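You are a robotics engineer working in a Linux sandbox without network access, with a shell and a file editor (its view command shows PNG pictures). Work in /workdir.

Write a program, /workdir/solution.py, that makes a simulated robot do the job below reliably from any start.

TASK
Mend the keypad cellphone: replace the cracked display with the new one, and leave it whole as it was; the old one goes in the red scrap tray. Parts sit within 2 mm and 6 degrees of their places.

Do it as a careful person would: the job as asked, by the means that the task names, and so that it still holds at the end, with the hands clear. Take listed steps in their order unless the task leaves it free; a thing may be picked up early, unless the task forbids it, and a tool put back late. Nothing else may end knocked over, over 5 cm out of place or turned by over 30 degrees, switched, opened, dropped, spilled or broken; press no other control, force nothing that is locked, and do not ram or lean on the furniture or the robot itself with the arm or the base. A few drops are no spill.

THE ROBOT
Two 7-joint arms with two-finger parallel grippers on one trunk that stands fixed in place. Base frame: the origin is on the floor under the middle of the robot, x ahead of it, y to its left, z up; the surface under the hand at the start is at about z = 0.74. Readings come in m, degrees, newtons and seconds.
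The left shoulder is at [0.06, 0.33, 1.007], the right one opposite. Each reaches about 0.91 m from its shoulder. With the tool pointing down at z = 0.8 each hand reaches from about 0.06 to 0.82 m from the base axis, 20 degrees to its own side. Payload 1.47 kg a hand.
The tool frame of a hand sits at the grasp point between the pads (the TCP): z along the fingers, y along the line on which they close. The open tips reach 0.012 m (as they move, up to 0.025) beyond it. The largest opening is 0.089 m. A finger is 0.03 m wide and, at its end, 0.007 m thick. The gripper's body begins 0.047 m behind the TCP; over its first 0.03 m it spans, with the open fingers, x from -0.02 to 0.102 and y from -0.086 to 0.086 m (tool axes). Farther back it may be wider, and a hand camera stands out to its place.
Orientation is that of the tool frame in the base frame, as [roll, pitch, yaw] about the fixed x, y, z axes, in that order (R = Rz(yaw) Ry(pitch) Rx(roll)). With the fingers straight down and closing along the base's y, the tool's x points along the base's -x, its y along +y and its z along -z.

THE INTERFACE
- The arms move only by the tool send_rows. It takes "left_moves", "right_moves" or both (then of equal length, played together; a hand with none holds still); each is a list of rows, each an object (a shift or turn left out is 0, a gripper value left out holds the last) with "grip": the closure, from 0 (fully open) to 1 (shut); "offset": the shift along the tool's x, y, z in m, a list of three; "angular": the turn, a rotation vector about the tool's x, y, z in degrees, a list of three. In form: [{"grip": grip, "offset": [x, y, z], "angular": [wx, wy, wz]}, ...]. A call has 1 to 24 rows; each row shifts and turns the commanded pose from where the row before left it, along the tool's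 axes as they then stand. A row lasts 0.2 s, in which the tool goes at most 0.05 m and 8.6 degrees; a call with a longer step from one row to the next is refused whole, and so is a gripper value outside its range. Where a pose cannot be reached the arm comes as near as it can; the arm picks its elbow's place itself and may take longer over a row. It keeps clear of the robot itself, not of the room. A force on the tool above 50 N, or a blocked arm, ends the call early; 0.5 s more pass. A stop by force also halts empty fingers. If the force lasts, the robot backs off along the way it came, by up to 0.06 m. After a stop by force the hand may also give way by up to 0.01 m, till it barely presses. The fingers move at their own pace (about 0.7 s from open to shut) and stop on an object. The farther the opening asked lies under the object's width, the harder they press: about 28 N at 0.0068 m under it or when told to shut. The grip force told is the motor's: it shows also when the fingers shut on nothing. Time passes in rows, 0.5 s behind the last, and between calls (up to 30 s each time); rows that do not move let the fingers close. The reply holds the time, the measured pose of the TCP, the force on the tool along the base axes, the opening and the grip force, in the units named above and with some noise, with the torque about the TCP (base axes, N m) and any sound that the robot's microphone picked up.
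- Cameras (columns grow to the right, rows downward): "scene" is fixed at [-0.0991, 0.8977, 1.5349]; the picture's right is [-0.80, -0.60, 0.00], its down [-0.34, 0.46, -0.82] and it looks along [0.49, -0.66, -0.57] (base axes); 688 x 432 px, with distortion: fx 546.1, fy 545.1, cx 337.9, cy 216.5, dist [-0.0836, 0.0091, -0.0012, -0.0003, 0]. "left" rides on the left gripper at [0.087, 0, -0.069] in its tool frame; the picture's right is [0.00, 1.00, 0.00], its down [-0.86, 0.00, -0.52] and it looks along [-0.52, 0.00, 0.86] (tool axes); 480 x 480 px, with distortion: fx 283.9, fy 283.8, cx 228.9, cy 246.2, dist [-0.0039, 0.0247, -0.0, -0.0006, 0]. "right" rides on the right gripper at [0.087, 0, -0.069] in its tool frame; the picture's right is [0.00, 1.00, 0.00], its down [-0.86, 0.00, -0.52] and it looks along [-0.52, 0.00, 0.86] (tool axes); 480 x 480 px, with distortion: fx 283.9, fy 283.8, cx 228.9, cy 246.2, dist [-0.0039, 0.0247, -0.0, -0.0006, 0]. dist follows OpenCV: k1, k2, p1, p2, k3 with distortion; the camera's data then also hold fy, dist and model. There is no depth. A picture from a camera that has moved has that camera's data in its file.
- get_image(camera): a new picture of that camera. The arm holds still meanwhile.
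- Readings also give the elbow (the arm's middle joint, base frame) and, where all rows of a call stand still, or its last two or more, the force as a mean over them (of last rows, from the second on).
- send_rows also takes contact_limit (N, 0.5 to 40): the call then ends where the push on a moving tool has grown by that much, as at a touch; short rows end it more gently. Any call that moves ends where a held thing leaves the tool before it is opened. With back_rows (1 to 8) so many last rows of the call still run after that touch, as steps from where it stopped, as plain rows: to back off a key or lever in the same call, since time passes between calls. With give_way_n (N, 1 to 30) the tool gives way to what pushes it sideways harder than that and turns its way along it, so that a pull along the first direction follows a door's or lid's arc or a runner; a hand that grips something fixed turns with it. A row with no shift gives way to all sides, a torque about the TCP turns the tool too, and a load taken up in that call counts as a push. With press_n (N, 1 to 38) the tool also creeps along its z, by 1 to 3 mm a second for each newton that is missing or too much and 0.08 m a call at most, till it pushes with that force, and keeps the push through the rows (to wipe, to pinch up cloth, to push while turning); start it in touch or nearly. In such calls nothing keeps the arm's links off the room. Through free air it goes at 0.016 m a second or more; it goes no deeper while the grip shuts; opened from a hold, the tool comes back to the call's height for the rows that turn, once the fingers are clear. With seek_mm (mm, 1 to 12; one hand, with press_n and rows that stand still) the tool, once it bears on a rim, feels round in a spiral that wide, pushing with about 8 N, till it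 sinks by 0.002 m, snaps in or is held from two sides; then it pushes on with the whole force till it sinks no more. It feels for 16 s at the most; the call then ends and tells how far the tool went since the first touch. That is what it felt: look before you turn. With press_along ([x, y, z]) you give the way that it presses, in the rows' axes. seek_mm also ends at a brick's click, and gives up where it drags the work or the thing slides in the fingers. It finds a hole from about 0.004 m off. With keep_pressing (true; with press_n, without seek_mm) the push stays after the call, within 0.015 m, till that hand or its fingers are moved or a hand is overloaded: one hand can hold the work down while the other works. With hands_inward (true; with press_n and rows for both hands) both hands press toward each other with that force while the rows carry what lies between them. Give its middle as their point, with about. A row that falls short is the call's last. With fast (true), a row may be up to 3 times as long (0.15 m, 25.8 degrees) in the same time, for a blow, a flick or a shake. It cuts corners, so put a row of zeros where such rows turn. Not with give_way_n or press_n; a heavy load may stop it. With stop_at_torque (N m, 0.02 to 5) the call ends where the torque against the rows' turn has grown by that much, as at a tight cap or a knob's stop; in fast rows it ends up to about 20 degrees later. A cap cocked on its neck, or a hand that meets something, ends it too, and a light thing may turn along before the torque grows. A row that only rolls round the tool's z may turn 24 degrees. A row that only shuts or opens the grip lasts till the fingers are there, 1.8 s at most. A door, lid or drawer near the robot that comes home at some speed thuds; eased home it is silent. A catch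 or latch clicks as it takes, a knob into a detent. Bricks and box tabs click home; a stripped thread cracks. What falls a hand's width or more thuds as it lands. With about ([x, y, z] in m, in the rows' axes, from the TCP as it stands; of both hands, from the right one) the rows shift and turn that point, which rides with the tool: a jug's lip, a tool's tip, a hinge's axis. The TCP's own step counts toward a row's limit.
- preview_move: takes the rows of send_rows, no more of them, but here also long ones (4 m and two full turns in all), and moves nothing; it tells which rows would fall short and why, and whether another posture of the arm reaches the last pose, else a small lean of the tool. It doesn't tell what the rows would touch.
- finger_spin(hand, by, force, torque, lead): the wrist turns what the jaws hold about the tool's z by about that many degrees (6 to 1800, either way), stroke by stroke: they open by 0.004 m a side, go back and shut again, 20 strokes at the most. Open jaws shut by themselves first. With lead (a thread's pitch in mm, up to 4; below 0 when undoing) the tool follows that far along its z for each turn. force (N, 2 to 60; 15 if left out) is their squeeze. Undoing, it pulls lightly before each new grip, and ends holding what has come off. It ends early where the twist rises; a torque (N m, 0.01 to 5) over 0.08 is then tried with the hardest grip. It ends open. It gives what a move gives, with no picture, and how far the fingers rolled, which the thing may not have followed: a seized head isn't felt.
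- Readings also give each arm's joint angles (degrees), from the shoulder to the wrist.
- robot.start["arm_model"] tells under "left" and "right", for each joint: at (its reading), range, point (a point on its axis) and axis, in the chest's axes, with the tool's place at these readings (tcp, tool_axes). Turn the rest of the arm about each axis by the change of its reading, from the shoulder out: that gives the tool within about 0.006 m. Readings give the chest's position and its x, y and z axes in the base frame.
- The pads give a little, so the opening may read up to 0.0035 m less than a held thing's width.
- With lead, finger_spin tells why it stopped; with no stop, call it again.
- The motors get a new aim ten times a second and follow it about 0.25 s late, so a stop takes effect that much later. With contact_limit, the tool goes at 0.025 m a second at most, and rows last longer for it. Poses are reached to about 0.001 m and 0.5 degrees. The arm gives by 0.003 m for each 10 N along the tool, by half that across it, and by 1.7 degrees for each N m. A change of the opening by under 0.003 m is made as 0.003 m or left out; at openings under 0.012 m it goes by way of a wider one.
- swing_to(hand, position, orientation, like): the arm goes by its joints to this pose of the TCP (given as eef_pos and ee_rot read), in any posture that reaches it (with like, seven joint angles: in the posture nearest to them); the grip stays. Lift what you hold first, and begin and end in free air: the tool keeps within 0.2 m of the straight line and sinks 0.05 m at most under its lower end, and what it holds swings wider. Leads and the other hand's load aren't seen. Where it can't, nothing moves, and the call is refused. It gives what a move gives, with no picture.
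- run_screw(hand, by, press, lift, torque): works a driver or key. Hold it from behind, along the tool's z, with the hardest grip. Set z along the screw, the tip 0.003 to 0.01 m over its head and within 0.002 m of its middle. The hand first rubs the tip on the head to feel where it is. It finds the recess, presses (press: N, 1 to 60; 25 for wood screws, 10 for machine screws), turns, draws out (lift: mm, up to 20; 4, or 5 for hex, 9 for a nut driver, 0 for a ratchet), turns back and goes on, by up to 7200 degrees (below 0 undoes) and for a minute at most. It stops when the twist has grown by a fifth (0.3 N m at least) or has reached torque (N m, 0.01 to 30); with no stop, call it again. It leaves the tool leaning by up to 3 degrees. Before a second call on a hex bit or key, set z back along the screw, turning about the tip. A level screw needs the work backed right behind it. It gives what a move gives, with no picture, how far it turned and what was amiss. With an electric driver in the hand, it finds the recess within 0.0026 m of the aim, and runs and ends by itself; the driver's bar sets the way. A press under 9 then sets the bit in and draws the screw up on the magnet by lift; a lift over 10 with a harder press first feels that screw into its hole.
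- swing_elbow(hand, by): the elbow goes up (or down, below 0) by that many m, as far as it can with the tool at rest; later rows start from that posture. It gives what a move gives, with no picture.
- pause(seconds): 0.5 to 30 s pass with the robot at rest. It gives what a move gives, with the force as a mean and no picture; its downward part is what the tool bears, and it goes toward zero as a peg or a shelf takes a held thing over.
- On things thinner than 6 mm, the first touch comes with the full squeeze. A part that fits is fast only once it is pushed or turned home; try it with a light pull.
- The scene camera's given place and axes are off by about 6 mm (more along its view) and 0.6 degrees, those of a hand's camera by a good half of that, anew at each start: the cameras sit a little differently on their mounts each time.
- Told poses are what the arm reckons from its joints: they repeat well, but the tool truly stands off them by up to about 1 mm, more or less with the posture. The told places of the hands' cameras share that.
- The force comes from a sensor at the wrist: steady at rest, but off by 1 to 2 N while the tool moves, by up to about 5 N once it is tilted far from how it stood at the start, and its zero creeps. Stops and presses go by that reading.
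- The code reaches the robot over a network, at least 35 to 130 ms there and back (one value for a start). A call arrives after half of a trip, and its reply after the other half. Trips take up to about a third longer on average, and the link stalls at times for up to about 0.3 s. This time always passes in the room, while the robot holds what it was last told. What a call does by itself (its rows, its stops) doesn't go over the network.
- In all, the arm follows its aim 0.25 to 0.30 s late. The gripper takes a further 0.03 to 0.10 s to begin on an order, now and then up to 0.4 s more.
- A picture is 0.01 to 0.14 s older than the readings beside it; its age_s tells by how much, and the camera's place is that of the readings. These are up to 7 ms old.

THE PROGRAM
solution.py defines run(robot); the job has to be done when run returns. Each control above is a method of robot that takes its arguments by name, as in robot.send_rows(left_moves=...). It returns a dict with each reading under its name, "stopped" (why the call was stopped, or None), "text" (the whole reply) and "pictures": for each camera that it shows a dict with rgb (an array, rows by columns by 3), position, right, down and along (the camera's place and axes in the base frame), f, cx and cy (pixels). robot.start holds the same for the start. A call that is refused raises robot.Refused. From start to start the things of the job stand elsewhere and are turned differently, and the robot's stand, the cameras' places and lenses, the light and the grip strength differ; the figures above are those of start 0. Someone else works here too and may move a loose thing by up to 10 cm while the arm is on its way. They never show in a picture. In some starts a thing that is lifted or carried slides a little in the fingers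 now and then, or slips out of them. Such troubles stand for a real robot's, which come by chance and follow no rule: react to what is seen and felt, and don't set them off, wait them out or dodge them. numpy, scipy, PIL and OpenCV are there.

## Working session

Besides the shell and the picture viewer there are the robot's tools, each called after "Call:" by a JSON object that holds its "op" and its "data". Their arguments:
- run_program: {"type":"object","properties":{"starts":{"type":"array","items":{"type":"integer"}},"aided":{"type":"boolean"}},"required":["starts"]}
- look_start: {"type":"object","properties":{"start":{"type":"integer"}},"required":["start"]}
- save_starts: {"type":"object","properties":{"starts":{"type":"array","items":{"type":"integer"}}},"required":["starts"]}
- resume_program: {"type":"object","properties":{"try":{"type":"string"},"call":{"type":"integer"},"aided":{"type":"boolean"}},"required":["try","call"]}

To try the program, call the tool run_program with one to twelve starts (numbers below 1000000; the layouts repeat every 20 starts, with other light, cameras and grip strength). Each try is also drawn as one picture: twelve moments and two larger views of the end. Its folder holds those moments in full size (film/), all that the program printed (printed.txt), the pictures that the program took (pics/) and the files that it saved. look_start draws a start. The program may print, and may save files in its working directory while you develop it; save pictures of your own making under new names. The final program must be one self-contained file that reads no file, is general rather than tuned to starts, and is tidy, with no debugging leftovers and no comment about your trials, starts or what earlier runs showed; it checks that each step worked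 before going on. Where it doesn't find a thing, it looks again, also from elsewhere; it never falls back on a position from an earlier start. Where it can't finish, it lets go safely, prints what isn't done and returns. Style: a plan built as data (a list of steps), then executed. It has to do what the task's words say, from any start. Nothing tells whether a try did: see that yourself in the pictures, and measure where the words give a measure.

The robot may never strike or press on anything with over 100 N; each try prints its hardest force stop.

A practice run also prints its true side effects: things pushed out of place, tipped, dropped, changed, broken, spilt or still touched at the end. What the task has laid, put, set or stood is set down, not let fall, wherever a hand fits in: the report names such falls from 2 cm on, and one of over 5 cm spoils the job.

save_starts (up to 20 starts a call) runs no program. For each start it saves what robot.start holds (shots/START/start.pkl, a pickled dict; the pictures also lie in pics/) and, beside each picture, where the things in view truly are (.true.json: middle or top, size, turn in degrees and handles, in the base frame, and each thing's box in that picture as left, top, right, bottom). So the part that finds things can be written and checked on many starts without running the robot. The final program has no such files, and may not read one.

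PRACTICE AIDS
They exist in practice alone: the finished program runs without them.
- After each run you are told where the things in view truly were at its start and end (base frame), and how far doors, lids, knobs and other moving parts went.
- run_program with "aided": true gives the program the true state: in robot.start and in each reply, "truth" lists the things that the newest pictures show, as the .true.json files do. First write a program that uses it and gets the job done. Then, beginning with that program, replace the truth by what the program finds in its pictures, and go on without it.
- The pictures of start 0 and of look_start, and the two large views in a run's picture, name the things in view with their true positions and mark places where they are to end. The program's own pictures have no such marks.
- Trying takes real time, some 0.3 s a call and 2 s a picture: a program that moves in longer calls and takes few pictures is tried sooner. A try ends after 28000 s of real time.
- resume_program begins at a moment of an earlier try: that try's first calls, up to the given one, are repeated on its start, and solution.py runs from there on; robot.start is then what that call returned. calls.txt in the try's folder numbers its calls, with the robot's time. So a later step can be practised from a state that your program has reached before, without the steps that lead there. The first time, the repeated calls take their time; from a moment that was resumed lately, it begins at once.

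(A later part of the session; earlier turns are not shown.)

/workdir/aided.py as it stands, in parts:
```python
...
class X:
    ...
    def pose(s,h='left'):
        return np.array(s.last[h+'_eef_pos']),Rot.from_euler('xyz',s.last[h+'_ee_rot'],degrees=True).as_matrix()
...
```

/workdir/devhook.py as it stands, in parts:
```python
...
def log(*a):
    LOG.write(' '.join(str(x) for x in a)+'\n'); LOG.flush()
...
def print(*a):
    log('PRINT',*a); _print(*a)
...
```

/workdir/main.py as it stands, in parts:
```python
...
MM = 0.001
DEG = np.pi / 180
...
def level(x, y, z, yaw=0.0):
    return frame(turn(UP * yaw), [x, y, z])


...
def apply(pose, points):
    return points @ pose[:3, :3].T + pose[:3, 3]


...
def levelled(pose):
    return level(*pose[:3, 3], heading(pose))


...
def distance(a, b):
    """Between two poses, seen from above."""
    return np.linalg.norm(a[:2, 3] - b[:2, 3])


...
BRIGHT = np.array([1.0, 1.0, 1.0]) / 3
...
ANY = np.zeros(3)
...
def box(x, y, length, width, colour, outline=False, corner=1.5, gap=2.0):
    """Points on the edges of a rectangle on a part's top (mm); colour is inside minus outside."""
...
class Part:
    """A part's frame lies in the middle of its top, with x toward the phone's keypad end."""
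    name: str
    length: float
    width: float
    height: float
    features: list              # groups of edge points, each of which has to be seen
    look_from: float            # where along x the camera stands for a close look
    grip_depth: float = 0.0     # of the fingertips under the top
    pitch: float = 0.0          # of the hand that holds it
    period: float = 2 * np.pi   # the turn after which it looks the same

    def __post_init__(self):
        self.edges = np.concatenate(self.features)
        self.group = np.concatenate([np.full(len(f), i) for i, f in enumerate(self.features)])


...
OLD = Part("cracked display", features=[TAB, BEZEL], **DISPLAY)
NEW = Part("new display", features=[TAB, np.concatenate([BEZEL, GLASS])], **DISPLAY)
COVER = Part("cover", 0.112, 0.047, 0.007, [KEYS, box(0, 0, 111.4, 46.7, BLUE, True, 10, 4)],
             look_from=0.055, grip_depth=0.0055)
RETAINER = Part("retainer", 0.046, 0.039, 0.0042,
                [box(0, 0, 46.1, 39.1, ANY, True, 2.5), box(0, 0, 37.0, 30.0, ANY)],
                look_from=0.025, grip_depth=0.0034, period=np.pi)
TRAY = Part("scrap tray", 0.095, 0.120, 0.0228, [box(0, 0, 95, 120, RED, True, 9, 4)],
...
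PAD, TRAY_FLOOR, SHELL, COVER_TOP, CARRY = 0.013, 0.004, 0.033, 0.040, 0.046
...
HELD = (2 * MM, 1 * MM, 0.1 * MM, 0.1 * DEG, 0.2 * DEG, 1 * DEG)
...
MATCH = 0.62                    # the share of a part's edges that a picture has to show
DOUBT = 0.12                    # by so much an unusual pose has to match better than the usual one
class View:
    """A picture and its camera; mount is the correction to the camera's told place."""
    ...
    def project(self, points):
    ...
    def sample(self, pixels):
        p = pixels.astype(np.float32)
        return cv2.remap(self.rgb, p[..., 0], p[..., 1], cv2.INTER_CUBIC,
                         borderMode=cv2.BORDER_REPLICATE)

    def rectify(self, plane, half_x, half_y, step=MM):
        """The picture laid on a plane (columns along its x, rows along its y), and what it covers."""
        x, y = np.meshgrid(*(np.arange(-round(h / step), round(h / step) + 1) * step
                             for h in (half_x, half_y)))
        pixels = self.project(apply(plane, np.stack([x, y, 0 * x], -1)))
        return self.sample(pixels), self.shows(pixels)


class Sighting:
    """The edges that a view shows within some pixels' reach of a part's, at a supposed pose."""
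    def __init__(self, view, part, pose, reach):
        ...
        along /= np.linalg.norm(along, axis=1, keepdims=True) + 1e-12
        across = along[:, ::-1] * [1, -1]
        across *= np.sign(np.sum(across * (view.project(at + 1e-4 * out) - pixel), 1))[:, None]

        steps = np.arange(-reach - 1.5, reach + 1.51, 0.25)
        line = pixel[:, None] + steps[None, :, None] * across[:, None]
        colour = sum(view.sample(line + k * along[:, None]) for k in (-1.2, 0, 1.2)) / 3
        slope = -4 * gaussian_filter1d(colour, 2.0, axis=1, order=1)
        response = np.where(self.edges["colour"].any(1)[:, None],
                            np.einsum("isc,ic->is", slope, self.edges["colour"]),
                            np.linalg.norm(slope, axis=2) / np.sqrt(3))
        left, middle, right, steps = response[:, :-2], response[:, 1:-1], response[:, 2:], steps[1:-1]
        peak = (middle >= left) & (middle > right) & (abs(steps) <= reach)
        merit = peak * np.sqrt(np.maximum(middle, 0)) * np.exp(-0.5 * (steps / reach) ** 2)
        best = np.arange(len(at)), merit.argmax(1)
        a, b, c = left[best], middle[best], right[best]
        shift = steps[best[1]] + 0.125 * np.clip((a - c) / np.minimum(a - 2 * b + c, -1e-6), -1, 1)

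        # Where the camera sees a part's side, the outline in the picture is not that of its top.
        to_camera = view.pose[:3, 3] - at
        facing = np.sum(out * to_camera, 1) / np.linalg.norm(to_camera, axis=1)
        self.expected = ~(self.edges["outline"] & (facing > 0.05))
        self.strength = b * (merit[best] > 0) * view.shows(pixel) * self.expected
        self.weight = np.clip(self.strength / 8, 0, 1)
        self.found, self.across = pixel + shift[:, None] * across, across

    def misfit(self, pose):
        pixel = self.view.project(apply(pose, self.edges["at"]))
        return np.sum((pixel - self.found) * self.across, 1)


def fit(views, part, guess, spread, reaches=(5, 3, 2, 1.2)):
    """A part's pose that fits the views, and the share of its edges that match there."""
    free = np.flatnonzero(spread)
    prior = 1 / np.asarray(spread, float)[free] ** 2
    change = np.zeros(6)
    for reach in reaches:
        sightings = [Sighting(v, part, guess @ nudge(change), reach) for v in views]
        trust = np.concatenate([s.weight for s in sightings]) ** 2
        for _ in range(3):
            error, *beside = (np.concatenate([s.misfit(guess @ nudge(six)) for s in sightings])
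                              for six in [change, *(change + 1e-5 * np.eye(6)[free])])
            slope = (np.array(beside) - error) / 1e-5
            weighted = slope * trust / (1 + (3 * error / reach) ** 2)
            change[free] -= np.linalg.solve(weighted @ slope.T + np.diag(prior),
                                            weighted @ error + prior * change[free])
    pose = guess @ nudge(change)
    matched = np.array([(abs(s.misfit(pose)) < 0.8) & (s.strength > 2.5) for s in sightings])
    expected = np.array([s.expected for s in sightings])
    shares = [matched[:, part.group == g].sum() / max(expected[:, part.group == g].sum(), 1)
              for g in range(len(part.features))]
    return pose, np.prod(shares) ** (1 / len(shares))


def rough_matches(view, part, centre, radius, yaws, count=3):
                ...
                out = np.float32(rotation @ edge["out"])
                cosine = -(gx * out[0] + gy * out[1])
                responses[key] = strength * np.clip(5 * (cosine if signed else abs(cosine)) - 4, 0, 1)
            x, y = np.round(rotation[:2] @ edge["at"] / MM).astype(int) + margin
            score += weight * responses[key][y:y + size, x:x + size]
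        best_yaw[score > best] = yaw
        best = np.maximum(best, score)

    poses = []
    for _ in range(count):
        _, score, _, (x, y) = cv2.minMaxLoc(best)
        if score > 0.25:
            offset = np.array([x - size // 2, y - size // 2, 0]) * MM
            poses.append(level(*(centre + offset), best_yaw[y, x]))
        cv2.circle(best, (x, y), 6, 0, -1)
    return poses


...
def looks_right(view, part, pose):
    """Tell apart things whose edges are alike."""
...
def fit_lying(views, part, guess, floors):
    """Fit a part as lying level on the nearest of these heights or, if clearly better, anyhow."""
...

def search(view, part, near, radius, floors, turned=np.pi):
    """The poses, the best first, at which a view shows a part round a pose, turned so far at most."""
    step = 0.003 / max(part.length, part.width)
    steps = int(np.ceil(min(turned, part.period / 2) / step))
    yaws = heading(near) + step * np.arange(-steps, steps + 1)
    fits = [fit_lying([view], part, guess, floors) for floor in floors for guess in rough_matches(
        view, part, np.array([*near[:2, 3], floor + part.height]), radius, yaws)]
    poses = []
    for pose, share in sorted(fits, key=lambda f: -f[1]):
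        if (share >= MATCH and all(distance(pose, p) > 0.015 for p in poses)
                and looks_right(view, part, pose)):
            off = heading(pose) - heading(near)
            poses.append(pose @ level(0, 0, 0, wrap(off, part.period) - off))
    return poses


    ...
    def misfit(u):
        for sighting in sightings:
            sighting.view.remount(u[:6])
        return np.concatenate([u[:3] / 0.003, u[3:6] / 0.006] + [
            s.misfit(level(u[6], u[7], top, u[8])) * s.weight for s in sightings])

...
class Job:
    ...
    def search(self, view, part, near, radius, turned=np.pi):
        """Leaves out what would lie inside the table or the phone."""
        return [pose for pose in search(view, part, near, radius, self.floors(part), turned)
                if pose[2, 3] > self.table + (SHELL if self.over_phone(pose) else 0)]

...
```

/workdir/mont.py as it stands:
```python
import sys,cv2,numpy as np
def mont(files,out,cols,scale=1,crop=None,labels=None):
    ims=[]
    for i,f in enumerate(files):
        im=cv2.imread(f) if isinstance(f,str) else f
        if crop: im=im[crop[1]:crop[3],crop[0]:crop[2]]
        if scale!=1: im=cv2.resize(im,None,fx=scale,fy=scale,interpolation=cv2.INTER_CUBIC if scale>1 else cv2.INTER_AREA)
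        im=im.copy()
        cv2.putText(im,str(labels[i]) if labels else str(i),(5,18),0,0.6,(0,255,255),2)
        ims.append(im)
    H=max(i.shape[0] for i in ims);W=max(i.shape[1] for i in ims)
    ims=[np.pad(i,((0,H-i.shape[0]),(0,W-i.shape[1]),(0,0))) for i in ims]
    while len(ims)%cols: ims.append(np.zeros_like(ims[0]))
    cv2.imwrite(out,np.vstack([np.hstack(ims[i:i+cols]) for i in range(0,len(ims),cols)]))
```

View /workdir/my/m1.png

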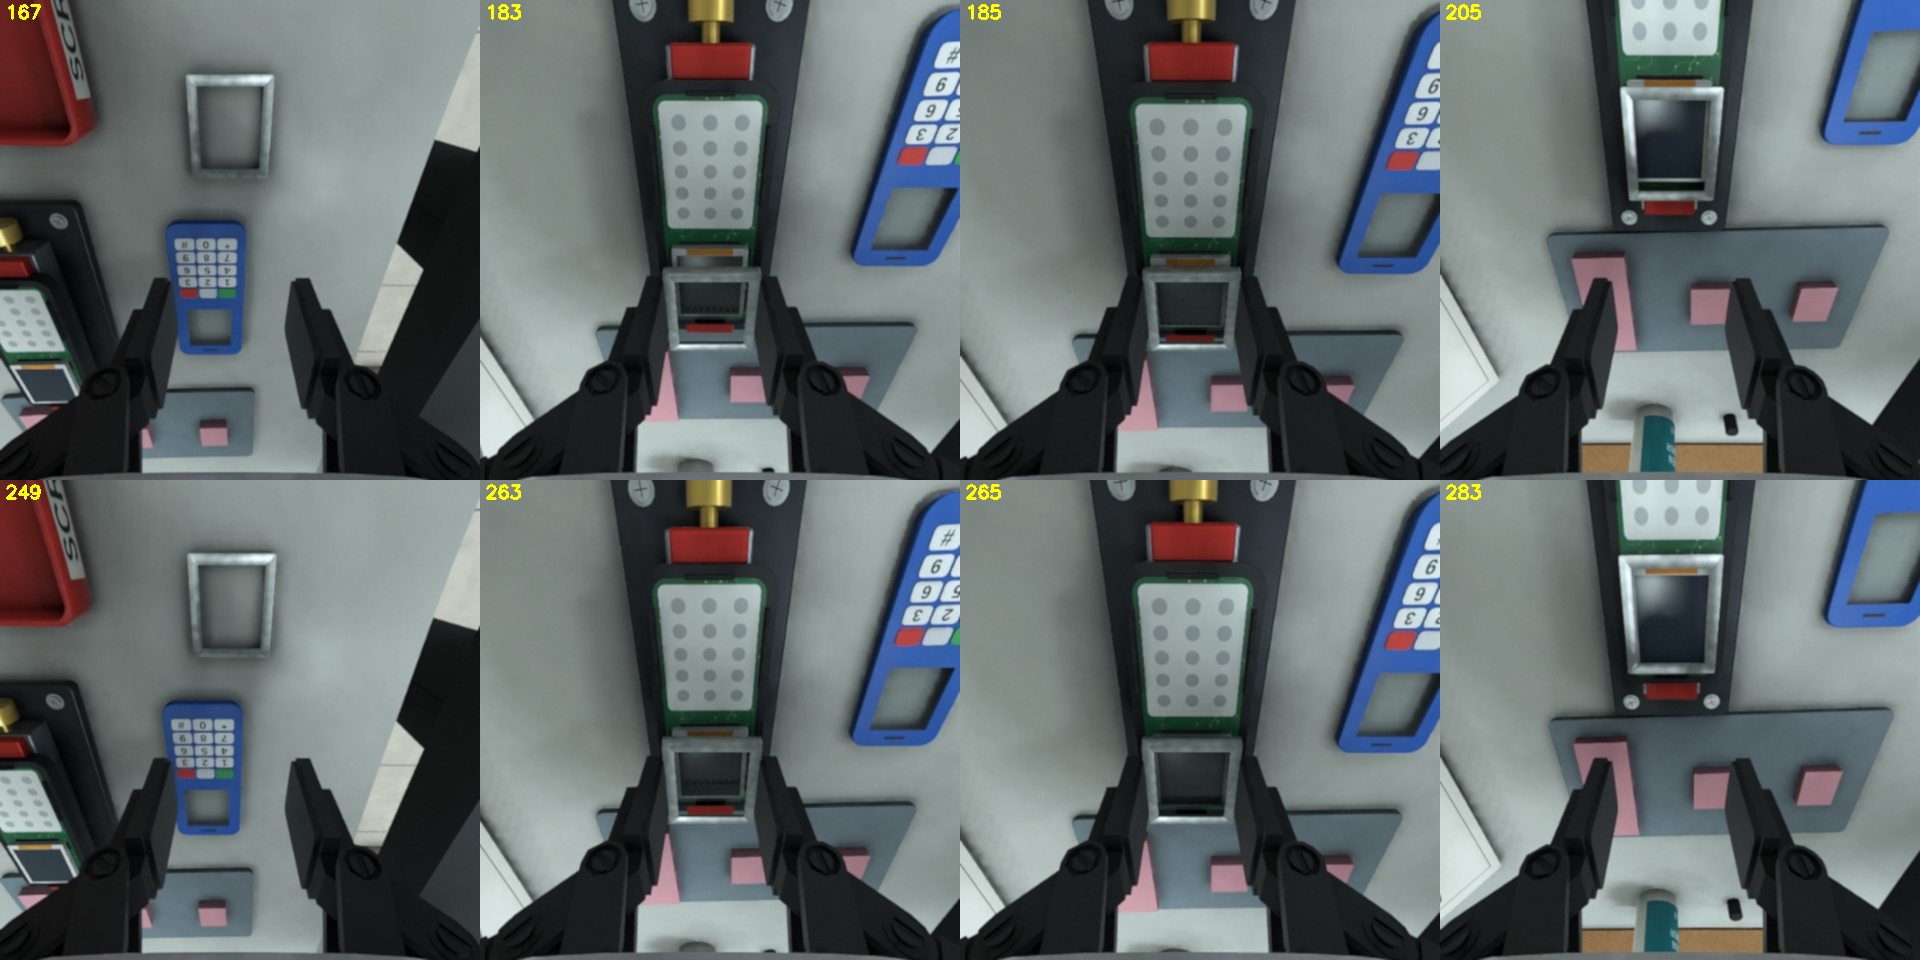

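View /workdir/my/m2.png

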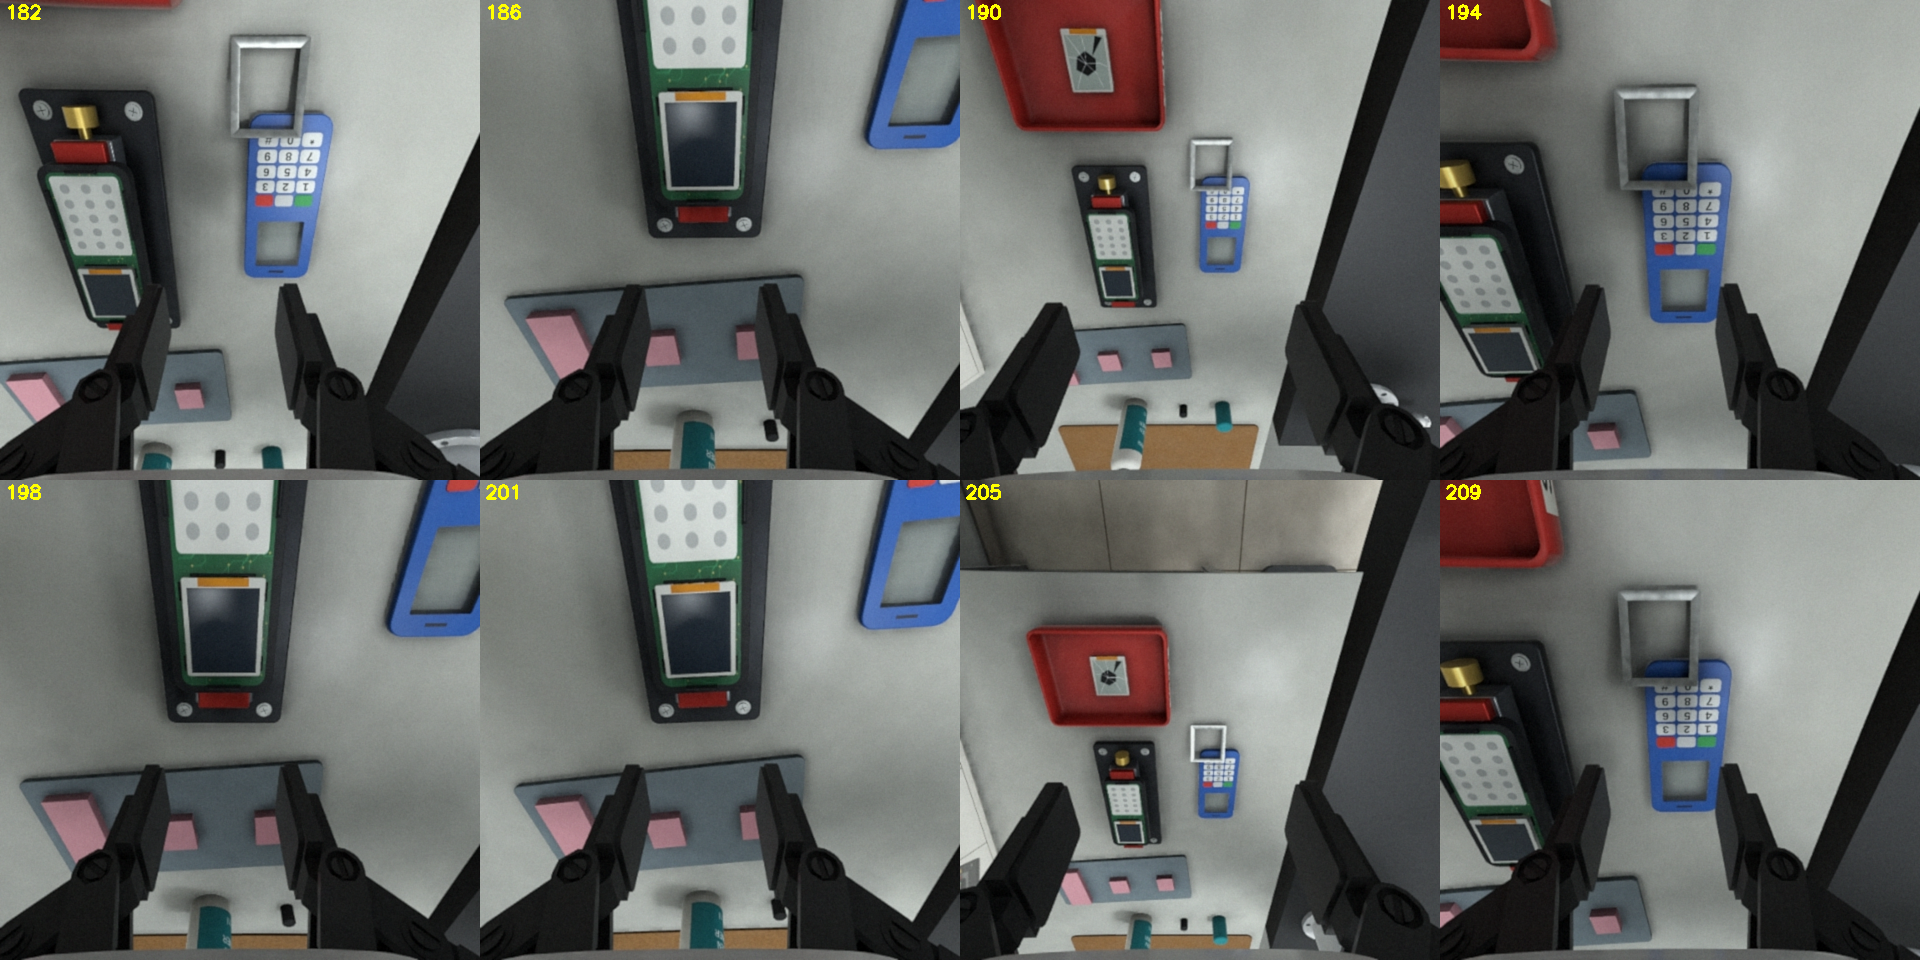

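```bash
cd /workdir && nproc && grep -h "at seat" runs/02[0-3]*/log.txt | awk -F'[][]' '{print $2}' | awk '{printf "%s ", $3; if (NR%3==0) printf "\n"}' | head -40; cat > ev.py <<'E'
"""offline evaluation of search() on all logged views"""
import pickle,sys,glob,re,os,numpy as np
from multiprocessing import Pool
import cv2; cv2.setNumThreads(1)
import main as M
from main import *
NAMES={'cover':('blue keypad cover',COVER),'retainer':('steel display retainer',RETAINER),'cracked display':('cracked display',OLD),'new display':('new display',NEW)}
def load(run,n):
    d=pickle.load(open(f'{run}/v{n:03d}.pkl','rb')); return View(d,d['mount']),d
def items(name,pat='runs/02*'):
    out=[]
    for run in sorted(glob.glob(pat)):
        if not os.path.exists(run+'/log.txt'): continue
        L=open(run+'/log.txt').read()
        m=re.findall(r'phone \[\s*(\S+)\s+(\S+)\s+(\S+?)\s*\] y(\S+)',L)
        if not m: continue
        x,y,z,yaw=map(float,m[-1]); phone=level(x*MM,y*MM,z*MM,yaw*DEG)
        for n in sorted(set(int(k) for k in re.findall(r'see v(\d+) '+name,L))):
            out.append((run,n,name,phone))
    return out
def truth(d,name):
    for t in d['truth'] or []:
        if t['name']==NAMES[name][0] and 'centre' in t:
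            return level(*t['centre'][:2],t['centre'][2]+NAMES[name][1].height/2,t['yaw']*DEG),t['tilt']
    return None,0
def one(it):
    run,n,name,phone=it; v,d=load(run,n); part=NAMES[name][1]
    T,tl=truth(d,name)
    if T is None: return None
    job=Job.__new__(Job); job.phone=phone; job.table=phone[2,3]-COVER_TOP
    rng=np.random.default_rng(n); res=[]
    for radius,turned,off in ((0.015,10*DEG,0.004),(0.11,np.pi,0.03)):
        near=T@level(*(rng.uniform(-1,1,2)*off),0,rng.uniform(-3,3)*DEG)
        P=job.search(v,part,near,radius,turned)
        e=None if not P else (np.linalg.inv(T)@P[0])[:3,3]*1000
        res.append((e,len(P)))
    return run,n,np.linalg.norm(v.pose[:3,3]-T[:3,3]),tl,res
if __name__=='__main__':
    np.set_printoptions(precision=1,suppress=True,linewidth=200)
    its=items(sys.argv[1],*sys.argv[2:3])
    with Pool(os.cpu_count()) as p: R=[r for r in p.map(one,its) if r]
    bad=[0,0]
    for run,n,dist,tl,res in R:
        b=[e is None or np.hypot(*e[:2])>2.2+(dist>0.2)*3 or abs(e[2])>3 for e,k in res]
        bad=[x+y for x,y in zip(bad,b)]
        if any(b) or any(k>1 for e,k in res): print(run[5:],n,'d%.2f'%dist,'tilt',tl,*['%s %d%s'%(e,k,' BAD'*int(x)) for (e,k),x in zip(res,b)])
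    print(len(R),'views; bad',bad)
E
time python3 ev.py retainer
```

```text
2
0.18 1.79 1.09 
-0.24 1.53 0.92 
1.03 1.05 1.83 
0.2 1.73 1.24 
0.16 0.92 1.19 
0.42 2.52 0.88 
0.26 1.43 0.73 
0.23 1.18 0.77 
0.34 0.97 1.46 
-0.05 0.94 1.23 
0.99 1.25 1.94 
-0.23 0.59 0.97 
0.53 0.85 0.84 
1.63 1.04 0.82 
0.95 0.69 1.23 
1.29 0.64 0.63 
1.45 0.08 2.41 
1.16 0.35 1.02 
0.51 0.31 3.68 
1.11 1.03 0.44 
0.84 0.83 020_start3 148 d0.15 tilt 0 [-1.1  1.6 -0.4] 1 [-1.1  1.6 -0.4] 2
020_start4 74 d0.15 tilt 0 [-1.2  1.3 -1.3] 1 [-1.2  1.3 -1.3] 2
021_start2 83 d0.15 tilt 0 [ 0.5 -0.2 -0.6] 1 [-2.4 -0.2 -0.5] 1 BAD
021_start5 203 d0.13 tilt 0 [-1.2  0.1 -3. ] 1 BAD [-1.2  0.1 -3. ] 1 BAD
021_start6 153 d0.16 tilt 0 None 0 BAD None 0 BAD
021_start8 75 d0.15 tilt 0 [-0.3 -1.5 -0.9] 1 [-0.4 -6.  -0.9] 1 BAD
022_start13 200 d0.12 tilt 0 [ 1.   0.5 -0.7] 1 [-4.1  0.6 -1.8] 1 BAD
022_start13 247 d0.14 tilt 0 [ 5.4 -0.2  0.1] 1 BAD [5.5 4.3 0.1] 1 BAD
022_start13 283 d0.12 tilt 0 [-4.2  0.4 -1.8] 1 BAD [-4.2  0.4 -1.8] 1 BAD
023_start17 182 d0.17 tilt 9 [-0.2 -1.  -2.9] 1 [-0.5 -1.2 -4.9] 2 BAD
023_start17 186 d0.20 tilt 9 None 0 BAD None 0 BAD
023_start17 190 d0.27 tilt 9 [-0.8 -2.  -4.9] 1 BAD [-60.6  90.2  28.1] 2 BAD
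023_start17 194 d0.14 tilt 9 [-0.1 -1.2 -2. ] 1 [-0.1 -1.2 -2. ] 2
023_start17 198 d0.20 tilt 9 None 0 BAD None 0 BAD
023_start17 201 d0.20 tilt 9 None 0 BAD None 0 BAD
023_start17 205 d0.32 tilt 9 [ 8.4 -1.4  8. ] 1 BAD [-111.6   91.    28.1] 2 BAD
023_start18 238 d0.15 tilt 0 [-0.1 -0.7 -0.4] 1 [ 2.4 -0.7 -0.4] 1 BAD
113 views; bad [np.int64(9), np.int64(14)]
real	0m41.557s
user	1m17.276s
sys	0m1.328s
```

```bash
cd /workdir && python3 - <<'E'
s=open('main.py').read()
s=s.replace('''    period: float = 2 * np.pi   # the turn after which it looks the same
''','''    period: float = 2 * np.pi   # the turn after which it looks the same
    echoes: tuple = ()          # shifts (x, y in mm) after which most of its edges match again
''')
s=s.replace('''             look_from=0.055, grip_depth=0.0055)''','''             look_from=0.055, grip_depth=0.0055, echoes=((9.2, 0), (0, 12.4)))''')
s=s.replace('''grip_depth=0.0034, period=np.pi)''','''grip_depth=0.0034, period=np.pi, echoes=((4.5, 0), (0, 4.5)))''')
s=s.replace('''def search(view, part, near''','''def past_echoes(view, part, pose, share, floors):
    """A fit moved on for as long as it matches better an echo's shift away."""
    for _ in range(2):
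        best = max([(pose, share)] + [
            fit_lying([view], part, pose @ level(sign * x * MM, sign * y * MM, 0), floors)
            for x, y in part.echoes for sign in (1, -1)], key=lambda f: f[1])
        if best[0] is pose:
            break
        pose, share = best
    return pose, share


def search(view, part, near''')
s=s.replace('''    poses = []
    for pose, share in sorted(fits, key=lambda f: -f[1]):
        if (share >= MATCH and all(distance(pose, p) > 0.015 for p in poses)
                and looks_right(view, part, pose)):
''','''    fits = [past_echoes(view, part, *f, floors) for f in sorted(fits, key=lambda f: -f[1])[:4]
            if f[1] > MATCH - DOUBT]
    poses = []
    for pose, share in sorted(fits, key=lambda f: -f[1]):
        if (share >= MATCH and all(distance(pose, p) > 0.015 for p in poses)
                and looks_right(view, part, pose)):
''')
open('main.py','w').write(s)
E
time python3 ev.py retainer
```

```text
020_start3 148 d0.15 tilt 0 [-1.1  1.6 -0.4] 1 [-1.1  1.6 -0.4] 2
020_start4 74 d0.15 tilt 0 [-1.2  1.3 -1.3] 1 [-1.2  1.3 -1.3] 2
021_start5 203 d0.13 tilt 0 [-1.2  0.1 -3. ] 1 BAD [-1.2  0.1 -3. ] 1 BAD
021_start6 153 d0.16 tilt 0 None 0 BAD None 0 BAD
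022_start13 200 d0.12 tilt 0 [ 1.   0.5 -0.7] 1 [-4.1  0.6 -1.8] 1 BAD
022_start13 283 d0.12 tilt 0 [-4.2  0.4 -1.8] 1 BAD [-4.2  0.4 -1.8] 1 BAD
023_start17 182 d0.17 tilt 9 [-0.2 -1.  -2.9] 1 [-0.5 -1.2 -4.9] 1 BAD
023_start17 186 d0.20 tilt 9 None 0 BAD None 0 BAD
023_start17 190 d0.27 tilt 9 [-0.8 -2.  -4.9] 1 BAD [-60.6  90.2  28.1] 2 BAD
023_start17 194 d0.14 tilt 9 [-0.1 -1.2 -2. ] 1 [-0.1 -1.2 -2. ] 2
023_start17 198 d0.20 tilt 9 None 0 BAD None 0 BAD
023_start17 201 d0.20 tilt 9 None 0 BAD None 0 BAD
023_start17 205 d0.32 tilt 9 [ 8.4 -1.4  8. ] 1 BAD [-111.6   91.    28.1] 2 BAD
113 views; bad [np.int64(8), np.int64(10)]
real	1m28.492s
user	2m48.535s
sys	0m1.034s
```

```bash
cd /workdir && cat > t6.py <<'E'
from ev import *
from mont import mont
its=items('retainer'); ims=[];labs=[]
sel=[('022_start13',200),('022_start13',283),('022_start13',306),('021_start5',203),('023_start18',283),('023_start17',242),('023_start18',167),('022_start13',247),('021_start8',75),('021_start2',83),('023_start17',194),('023_start17',209)]
for run,n,name,phone in its:
    if (run[5:],n) not in sel: continue
    v,d=load(run,n); T,tl=truth(d,name)
    tab=phone[2,3]-COVER_TOP
    p,q=fit_lying([v],RETAINER,T,[tab,tab+SHELL])
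    im,_=v.rectify(p,0.032,0.028,0.2*MM); im=np.clip(im,0,255).astype(np.uint8)[:,:,::-1].copy()
    s=Sighting(v,RETAINER,p,1.2); ok=(abs(s.misfit(p))<0.8)&(s.strength>2.5)
    for e,o,x in zip(RETAINER.edges,ok,s.expected):
        c=(e['at'][:2]/0.0002+[160,140]).round().astype(int); cv2.circle(im,tuple(int(k) for k in c),1,(0,255,0) if o else (0,0,255) if x else (255,0,0),-1)
    ims.append(im); labs.append('%s %d q%.2f'%(run[-7:],n,q))
mont(ims,'my/m.png',4,1.4,None,labels=labs)
E
python3 t6.py
```

```text
(no output)
```

View /workdir/my/m.png

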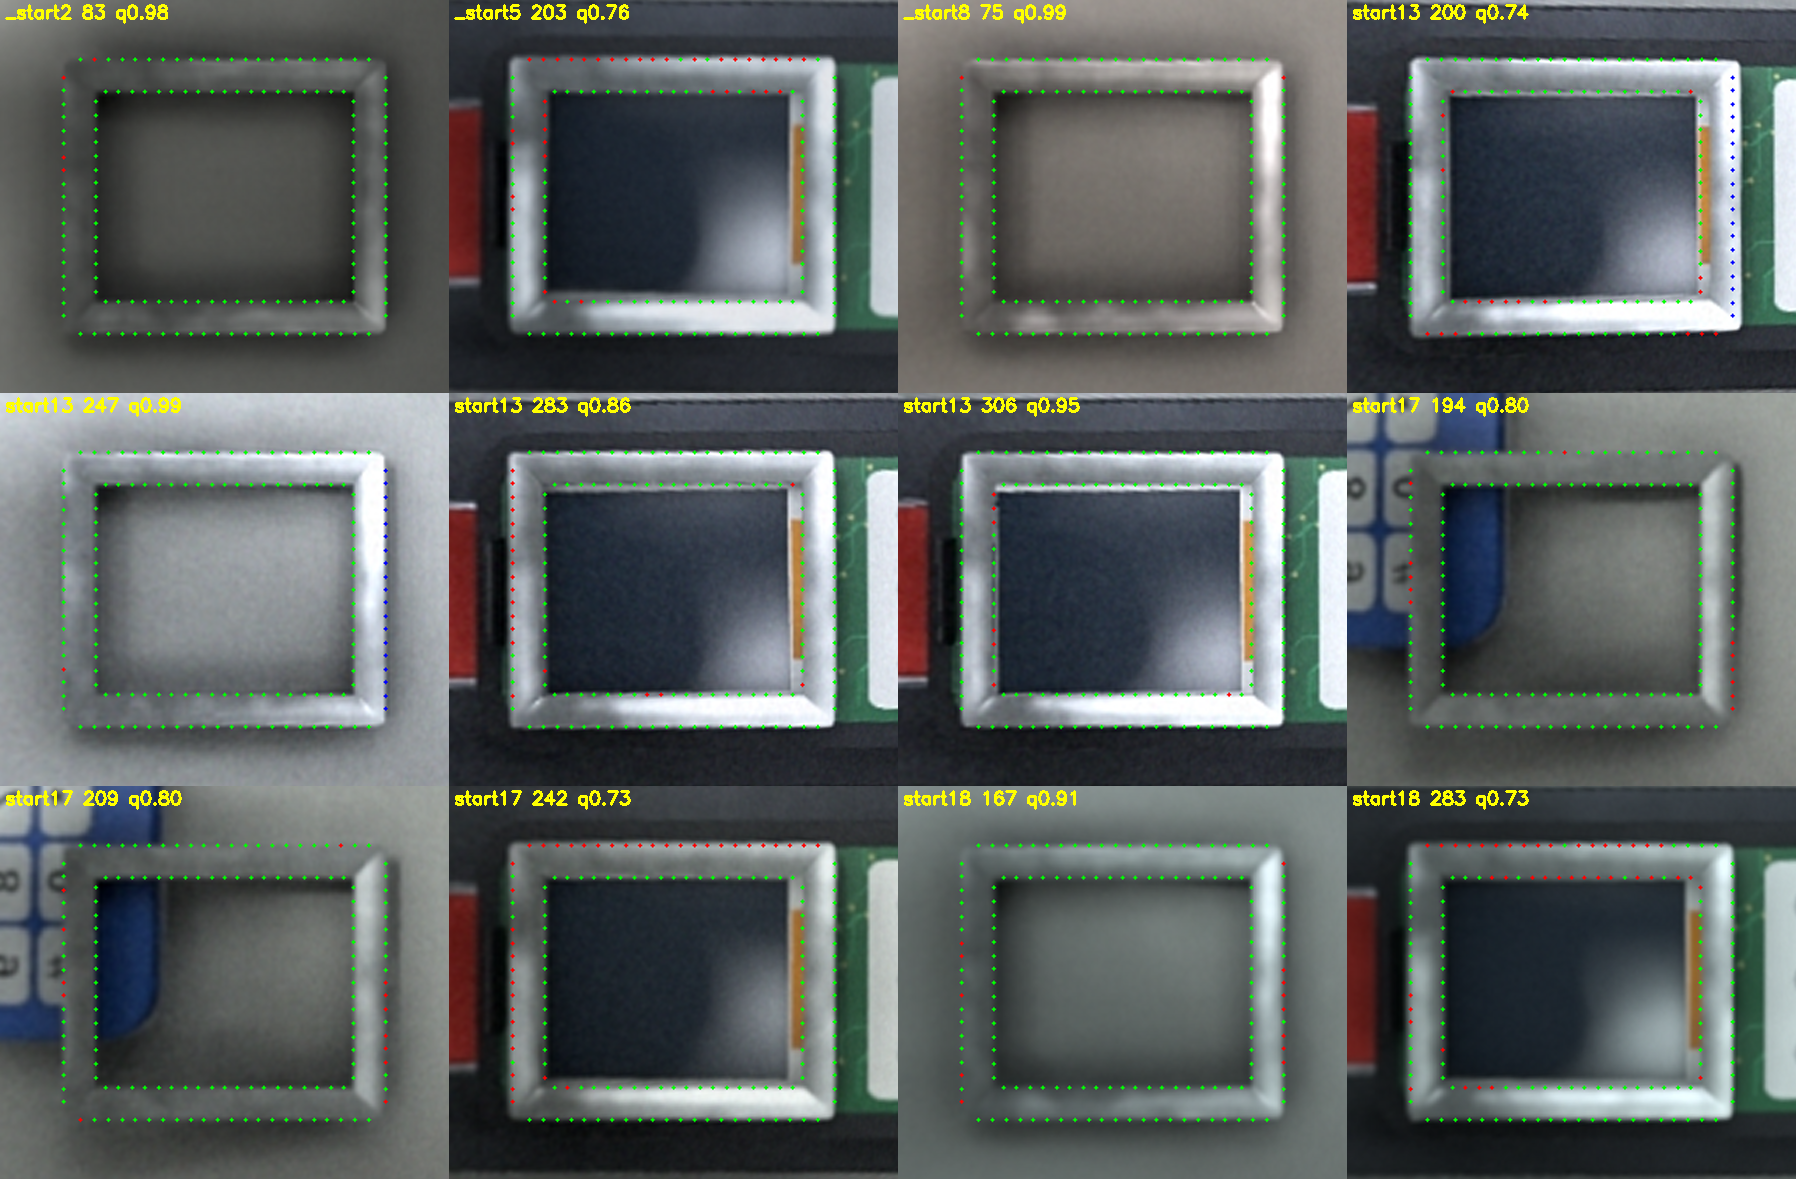

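```bash
cd /workdir && cp main.py main_v1.py && python3 - <<'E'
s=open('main.py').read()
s=s.replace('[box(0, 0, 46.1, 39.1, ANY, True, 2.5), box(0, 0, 37.0, 30.0, ANY)]','[box(0, 0, 46.1, 39.1, BRIGHT, True, 2.5), box(0, 0, 37.0, 30.0, -BRIGHT)]')
s=s.replace(', echoes=((4.5, 0), (0, 4.5))','')
open('main.py','w').write(s)
E
sed -i 's/        res.append((e,len(P)))/        res.append((e,len(P)))\n    q=fit_lying([v],part,T,job.floors(part))[1]/; s/tl,res$/tl,res,q/; s/for run,n,dist,tl,res in R/for run,n,dist,tl,res,q in R/' ev.py
sed -i "s/if any(b) or any(k>1 for e,k in res): print(run\[5:\],n,/if any(b) or any(k>1 for e,k in res) or q<0.75: print(run[5:],n,'q%.2f'%q,/" ev.py
time python3 ev.py retainer
```

```text
020_start0 57 q0.21 d0.12 tilt 0 None 0 BAD None 0 BAD
020_start0 183 q0.51 d0.12 tilt 0 None 0 BAD None 0 BAD
020_start1 57 q0.12 d0.12 tilt 0 None 0 BAD None 0 BAD
020_start1 214 q0.41 d0.12 tilt 0 None 0 BAD None 0 BAD
020_start3 57 q0.40 d0.13 tilt 0 None 0 BAD None 0 BAD
020_start3 203 q0.36 d0.13 tilt 0 None 0 BAD None 0 BAD
020_start4 57 q0.38 d0.13 tilt 0 None 0 BAD None 0 BAD
021_start2 59 q0.32 d0.13 tilt 0 None 0 BAD None 0 BAD
021_start2 193 q0.73 d0.12 tilt 0 [ 1.5 -0.4 -2.4] 1 [ 1.5 -0.5 -2.4] 1
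021_start2 217 q0.24 d0.13 tilt 0 None 0 BAD None 0 BAD
021_start4 69 q0.32 d0.13 tilt 0 None 0 BAD None 0 BAD
021_start4 188 q0.74 d0.13 tilt 0 [-1.   1.1 -2.2] 1 [-1.   1.1 -2.2] 1
021_start4 209 q0.63 d0.13 tilt 0 [-0.9  0.5 -0.4] 1 None 0 BAD
021_start5 63 q0.40 d0.13 tilt 0 None 0 BAD None 0 BAD
021_start5 203 q0.65 d0.13 tilt 0 [-1.2  0.1 -3. ] 1 BAD [-1.2  0.1 -3. ] 1 BAD
021_start5 225 q0.63 d0.13 tilt 0 [-1.  -0.6 -1. ] 1 [-1.  -0.6 -1. ] 1
021_start6 58 q0.44 d0.12 tilt 0 None 0 BAD None 0 BAD
021_start6 153 q0.00 d0.16 tilt 0 None 0 BAD None 0 BAD
021_start6 191 q0.49 d0.12 tilt 0 None 0 BAD None 0 BAD
021_start6 211 q0.70 d0.12 tilt 0 [-0.2  0.2  0.3] 1 [-0.2  0.2  0.3] 1
021_start7 63 q0.34 d0.13 tilt 0 None 0 BAD None 0 BAD
021_start7 194 q0.54 d0.12 tilt 0 None 0 BAD None 0 BAD
021_start8 59 q0.17 d0.13 tilt 0 None 0 BAD None 0 BAD
021_start8 200 q0.74 d0.12 tilt 0 [ 0.1 -1.1 -2.7] 1 [ 0.1 -1.1 -2.7] 1
021_start8 221 q0.72 d0.13 tilt 0 [-0.  -1.  -0.9] 1 [-0.  -1.  -0.9] 1
022_start10 58 q0.47 d0.13 tilt 0 None 0 BAD None 0 BAD
022_start10 187 q0.50 d0.12 tilt 0 None 0 BAD None 0 BAD
022_start11 60 q0.45 d0.12 tilt 0 None 0 BAD None 0 BAD
022_start11 189 q0.69 d0.12 tilt 0 [ 0.6  0.6 -2. ] 1 [ 0.6  0.6 -2. ] 1
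022_start11 210 q0.64 d0.12 tilt 0 [ 0.2 -0.  -0.1] 1 [ 0.2 -0.  -0.1] 1
022_start12 67 q0.44 d0.12 tilt 0 None 0 BAD None 0 BAD
022_start12 204 q0.66 d0.12 tilt 0 [-0.3 -0.  -0.5] 1 [-0.3 -0.  -0.5] 1
022_start13 57 q0.34 d0.12 tilt 0 None 0 BAD None 0 BAD
022_start13 200 q0.48 d0.12 tilt 0 None 0 BAD None 0 BAD
022_start13 208 q0.62 d0.12 tilt 0 None 0 BAD None 0 BAD
022_start13 283 q0.69 d0.12 tilt 0 [ 1.   0.4 -1.8] 1 [ 1.   0.4 -1.8] 1
022_start13 306 q0.63 d0.12 tilt 0 [0.7 0.5 0.1] 1 None 0 BAD
022_start14 63 q0.40 d0.13 tilt 0 None 0 BAD None 0 BAD
022_start14 231 q0.69 d0.13 tilt 0 [-0.1  0.7  0.3] 1 [-0.   0.7  0.3] 1
022_start9 68 q0.44 d0.12 tilt 0 None 0 BAD None 0 BAD
022_start9 199 q0.49 d0.12 tilt 0 None 0 BAD None 0 BAD
023_start15 68 q0.42 d0.12 tilt 0 None 0 BAD None 0 BAD
023_start15 204 q0.40 d0.12 tilt 0 None 0 BAD None 0 BAD
023_start16 62 q0.12 d0.13 tilt 0 None 0 BAD None 0 BAD
023_start16 205 q0.73 d0.13 tilt 0 [-0.4 -0.2 -0.2] 1 [-0.4 -0.2 -0.2] 1
023_start17 69 q0.42 d0.13 tilt 0 None 0 BAD None 0 BAD
023_start17 182 q0.72 d0.17 tilt 9 [-0.2 -1.  -2.9] 1 [-0.2 -1.  -2.9] 1
023_start17 186 q0.00 d0.20 tilt 9 None 0 BAD None 0 BAD
023_start17 190 q0.68 d0.27 tilt 9 [-2.1 -2.  -4.9] 1 BAD [-2.1 -2.  -4.9] 1 BAD
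023_start17 194 q0.69 d0.14 tilt 9 [-0.1 -1.1 -2. ] 1 [-0.1 -1.1 -2. ] 1
023_start17 198 q0.00 d0.20 tilt 9 None 0 BAD None 0 BAD
023_start17 201 q0.00 d0.20 tilt 9 None 0 BAD None 0 BAD
023_start17 205 q0.86 d0.32 tilt 9 [ 3.8 -1.6  4. ] 1 BAD [ 3.9 -1.6  4.1] 2 BAD
023_start17 209 q0.69 d0.15 tilt 9 [-0.5 -1.3 -2.2] 1 [-0.5 -1.3 -2.2] 1
023_start17 242 q0.64 d0.13 tilt 0 [ 0.4 -0.3 -2.9] 1 [ 0.4 -0.3 -2.9] 1
023_start17 264 q0.44 d0.13 tilt 0 None 0 BAD None 0 BAD
023_start18 61 q0.34 d0.12 tilt 0 None 0 BAD None 0 BAD
023_start18 283 q0.66 d0.12 tilt 0 [-0.1  0.3 -2.3] 1 [-0.1  0.3 -2.3] 1
023_start18 307 q0.54 d0.12 tilt 0 None 0 BAD None 0 BAD
023_start19 63 q0.17 d0.12 tilt 0 None 0 BAD None 0 BAD
023_start19 194 q0.59 d0.12 tilt 0 None 0 BAD None 0 BAD
113 views; bad [np.int64(42), np.int64(44)]
real	0m47.837s
user	1m29.023s
sys	0m1.513s
```

```bash
cd /workdir && sed -i 's/box(0, 0, 37.0, 30.0, -BRIGHT)/box(0, 0, 37.0, 30.0, ANY)/' main.py && time python3 ev.py retainer
```

```text
021_start5 203 q0.76 d0.13 tilt 0 [-1.2  0.1 -3. ] 1 BAD [-1.2  0.1 -3. ] 1 BAD
021_start6 153 q0.00 d0.16 tilt 0 None 0 BAD None 0 BAD
022_start13 200 q0.74 d0.12 tilt 0 [ 1.   0.5 -0.7] 1 [ 1.   0.5 -0.7] 1
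023_start17 182 q0.72 d0.17 tilt 9 [-0.2 -1.  -2.9] 1 [-60.4  89.9  28. ] 2 BAD
023_start17 186 q0.00 d0.20 tilt 9 None 0 BAD None 0 BAD
023_start17 190 q0.68 d0.27 tilt 9 [-2.1 -2.1 -4.9] 1 BAD [-60.6  90.2  28.1] 2 BAD
023_start17 194 q0.69 d0.14 tilt 9 [-2.1 -0.8 -4.9] 1 BAD [-115.1   93.8   24.8] 2 BAD
023_start17 198 q0.00 d0.20 tilt 9 None 0 BAD None 0 BAD
023_start17 201 q0.00 d0.20 tilt 9 None 0 BAD None 0 BAD
023_start17 205 q0.86 d0.32 tilt 9 [ 4.1 -1.4  8.1] 1 BAD [-58.7  90.2  28.1] 3 BAD
023_start17 209 q0.69 d0.15 tilt 9 [-0.5 -1.3 -2.2] 1 [-0.5 -1.3 -2.2] 2
023_start17 242 q0.73 d0.13 tilt 0 [ 0.4 -0.3 -2.9] 1 [ 0.4 -0.3 -2.9] 1
023_start18 283 q0.73 d0.12 tilt 0 [-0.1  0.3 -2.3] 1 [-0.1  0.3 -2.3] 1
113 views; bad [np.int64(8), np.int64(9)]
real	0m47.001s
user	1m27.490s
sys	0m1.443s
```

```bash
cd /workdir && python3 - <<'E'
s=open('main.py').read()
s=s.replace('''    echoes: tuple = ()''','''    shiny: bool = False         # its edges may also show the other way round
    echoes: tuple = ()''')
s=s.replace('''grip_depth=0.0034, period=np.pi)''','''grip_depth=0.0034, period=np.pi, shiny=True,
                echoes=((4.5, 0), (0, 4.5)))''')
s=s.replace('''        response = np.where(self.edges["colour"].any(1)[:, None],
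                            np.einsum("isc,ic->is", slope, self.edges["colour"]),
                            np.linalg.norm(slope, axis=2) / np.sqrt(3))
''','''        signed = np.einsum("isc,ic->is", slope, self.edges["colour"])
        response = np.linalg.norm(slope, axis=2) / np.sqrt(3) if part.shiny else signed
''')
s=s.replace('''        self.weight = np.clip(self.strength / 8, 0, 1)
''','''        self.weight = np.clip(self.strength / 8, 0, 1)
        self.worth = (self.strength > 2.5) * np.where(signed[:, 1:-1][best] < 0, 0.5, 1.0)
''')
s=s.replace('''    matched = np.array([(abs(s.misfit(pose)) < 0.8) & (s.strength > 2.5) for s in sightings])''','''    matched = np.array([(abs(s.misfit(pose)) < 0.8) * s.worth for s in sightings])''')
open('main.py','w').write(s)
E
cat > t7.py <<'E'
from ev import *
def stat(v,p):
    mid=box(0,0,41.5,34.5,ANY)['at']; c=v.sample(v.project(apply(p,mid))[None])[0].mean(1)
    ref=np.percentile(v.rgb.mean(2),70)
    return np.percentile(c,[10,25,50])/ref
def one(it):
    run,n,name,phone=it; v,d=load(run,n); T,tl=truth(d,name)
    if T is None: return []
    tab=phone[2,3]-COVER_TOP; out=[]
    p,q=fit_lying([v],RETAINER,T,[tab,tab+SHELL])
    if q>0.6: out.append(('T',run[5:],n,q,stat(v,p)))
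    for p in search(v,RETAINER,phone,0.15,[tab,tab+PAD,tab+SHELL]):
        if distance(p,T)>0.02: out.append(('F',run[5:],n,0,stat(v,p)))
    return out
np.set_printoptions(precision=2,suppress=True)
with Pool(2) as p: R=sum(p.map(one,items('retainer')+items('new display','runs/023*')),[])
T=np.array([r[4] for r in R if r[0]=='T']); print(len(T),np.percentile(T,[0,2,10,50],axis=0))
print(np.percentile([r[3] for r in R if r[0]=='T'],[0,5,20,50]))
for r in R:
    if r[0]=='F': print(r)
E
time python3 t7.py
```

```text
119 [[0.24 0.37 0.43]
 [0.32 0.4  0.52]
 [0.49 0.55 0.72]
 [0.62 0.72 0.98]]
[0.6  0.71 0.83 0.93]
('F', '020_start0', 153, 0, array([0.17, 0.27, 0.98]))
('F', '020_start3', 148, 0, array([0.17, 0.27, 0.45]))
('F', '021_start2', 155, 0, array([0.17, 0.3 , 1.09]))
('F', '021_start5', 163, 0, array([0.35, 0.46, 1.03]))
('F', '021_start5', 163, 0, array([0.43, 0.45, 0.82]))
('F', '021_start6', 75, 0, array([0.41, 0.52, 0.61]))
('F', '021_start6', 157, 0, array([0.21, 0.34, 1.4 ]))
('F', '021_start6', 157, 0, array([0.34, 0.35, 0.41]))
('F', '021_start6', 157, 0, array([0.21, 0.75, 1.39]))
('F', '021_start7', 159, 0, array([0.71, 0.89, 1.2 ]))
('F', '021_start8', 75, 0, array([0.33, 0.39, 0.48]))
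('F', '021_start8', 162, 0, array([0.4 , 0.43, 0.78]))
('F', '022_start10', 155, 0, array([0.13, 0.47, 0.84]))
('F', '022_start11', 83, 0, array([0.11, 0.29, 0.48]))
('F', '022_start13', 79, 0, array([0.35, 0.4 , 0.52]))
('F', '022_start13', 167, 0, array([0.73, 0.79, 0.89]))
('F', '022_start13', 167, 0, array([0.15, 0.26, 0.62]))
('F', '022_start13', 236, 0, array([0.62, 0.76, 0.89]))
('F', '022_start13', 236, 0, array([0.15, 0.27, 0.68]))
('F', '022_start13', 236, 0, array([0.4 , 0.42, 0.92]))
('F', '022_start13', 247, 0, array([0.69, 0.81, 0.89]))
('F', '022_start13', 247, 0, array([0.23, 0.28, 0.45]))
('F', '022_start14', 63, 0, array([0.35, 0.53, 0.78]))
('F', '022_start14', 82, 0, array([0.42, 0.51, 0.75]))
('F', '022_start14', 176, 0, array([0.41, 0.75, 0.96]))
('F', '022_start14', 176, 0, array([0.85, 0.93, 1.03]))
('F', '022_start14', 176, 0, array([0.32, 0.4 , 0.66]))
('F', '023_start15', 85, 0, array([0.5 , 0.7 , 0.84]))
('F', '023_start15', 166, 0, array([0.85, 0.92, 0.99]))
('F', '023_start15', 166, 0, array([0.38, 0.45, 0.7 ]))
('F', '023_start17', 182, 0, array([0.17, 0.21, 1.03]))
('F', '023_start17', 190, 0, array([0.76, 0.88, 0.94]))
('F', '023_start17', 190, 0, array([0.19, 0.31, 0.41]))
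('F', '023_start17', 205, 0, array([0.83, 0.98, 1.12]))
('F', '023_start17', 205, 0, array([0.92, 1.  , 1.11]))
('F', '023_start17', 205, 0, array([0.24, 0.34, 0.47]))
('F', '023_start18', 249, 0, array([0.91, 0.97, 1.12]))
('F', '023_start15', 24, 0, array([0.22, 0.43, 0.65]))
('F', '023_start18', 25, 0, array([0.28, 0.53, 0.68]))
real	1m20.102s
user	2m33.357s
sys	0m2.778s
```

```bash
cd /workdir && cat > t7.py <<'E'
from ev import *
def L(v,p,l,w): return np.log(np.maximum(v.sample(v.project(apply(p,box(0,0,l,w,ANY,corner=3,gap=1)['at']))[None])[0],0)+20)
def stat(v,p):
    q=fit([v],RETAINER,p,HELD)[1]
    ims=v.rectify(p,0.028,0.024,0.5*MM)[0]
    return q,ims,np.linalg.norm(v.pose[:3,3]-p[:3,3])
def one(it):
    run,n,name,phone=it; v,d=load(run,n); T,tl=truth(d,'retainer')
    if T is None: return []
    tab=phone[2,3]-COVER_TOP; out=[]
    job=Job.__new__(Job); job.phone=phone; job.table=tab
    p,q=fit_lying([v],RETAINER,T,[tab,tab+SHELL])
    if q>0.55: out.append(('T',run[5:],n,*stat(v,p)))
    for near in (phone,levelled(v.pose)):
      for p in job.search(v,RETAINER,near,0.12):
        if distance(p,T)>0.02: out.append(('F',run[5:],n,*stat(v,p)))
    return out
with Pool(2) as p: R=sum(p.map(one,items('retainer')+items('new display')+items('cover','runs/023*')),[])
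pickle.dump(R,open('my/ret.pkl','wb'))
from mont import mont
F=[r for r in R if r[0]=='F']; F.sort(key=lambda r:-r[3])
print(len(R),len(F))
mont([np.clip(r[4],0,255).astype(np.uint8)[:,:,::-1] for r in F[:60]],'my/m.png',12,1.3,None,labels=['%.2f d%.2f'%(r[3],r[5]) for r in F[:60]])
E
time python3 t7.py
```

```text
154 40
real	3m20.528s
user	6m31.847s
sys	0m6.528s
```

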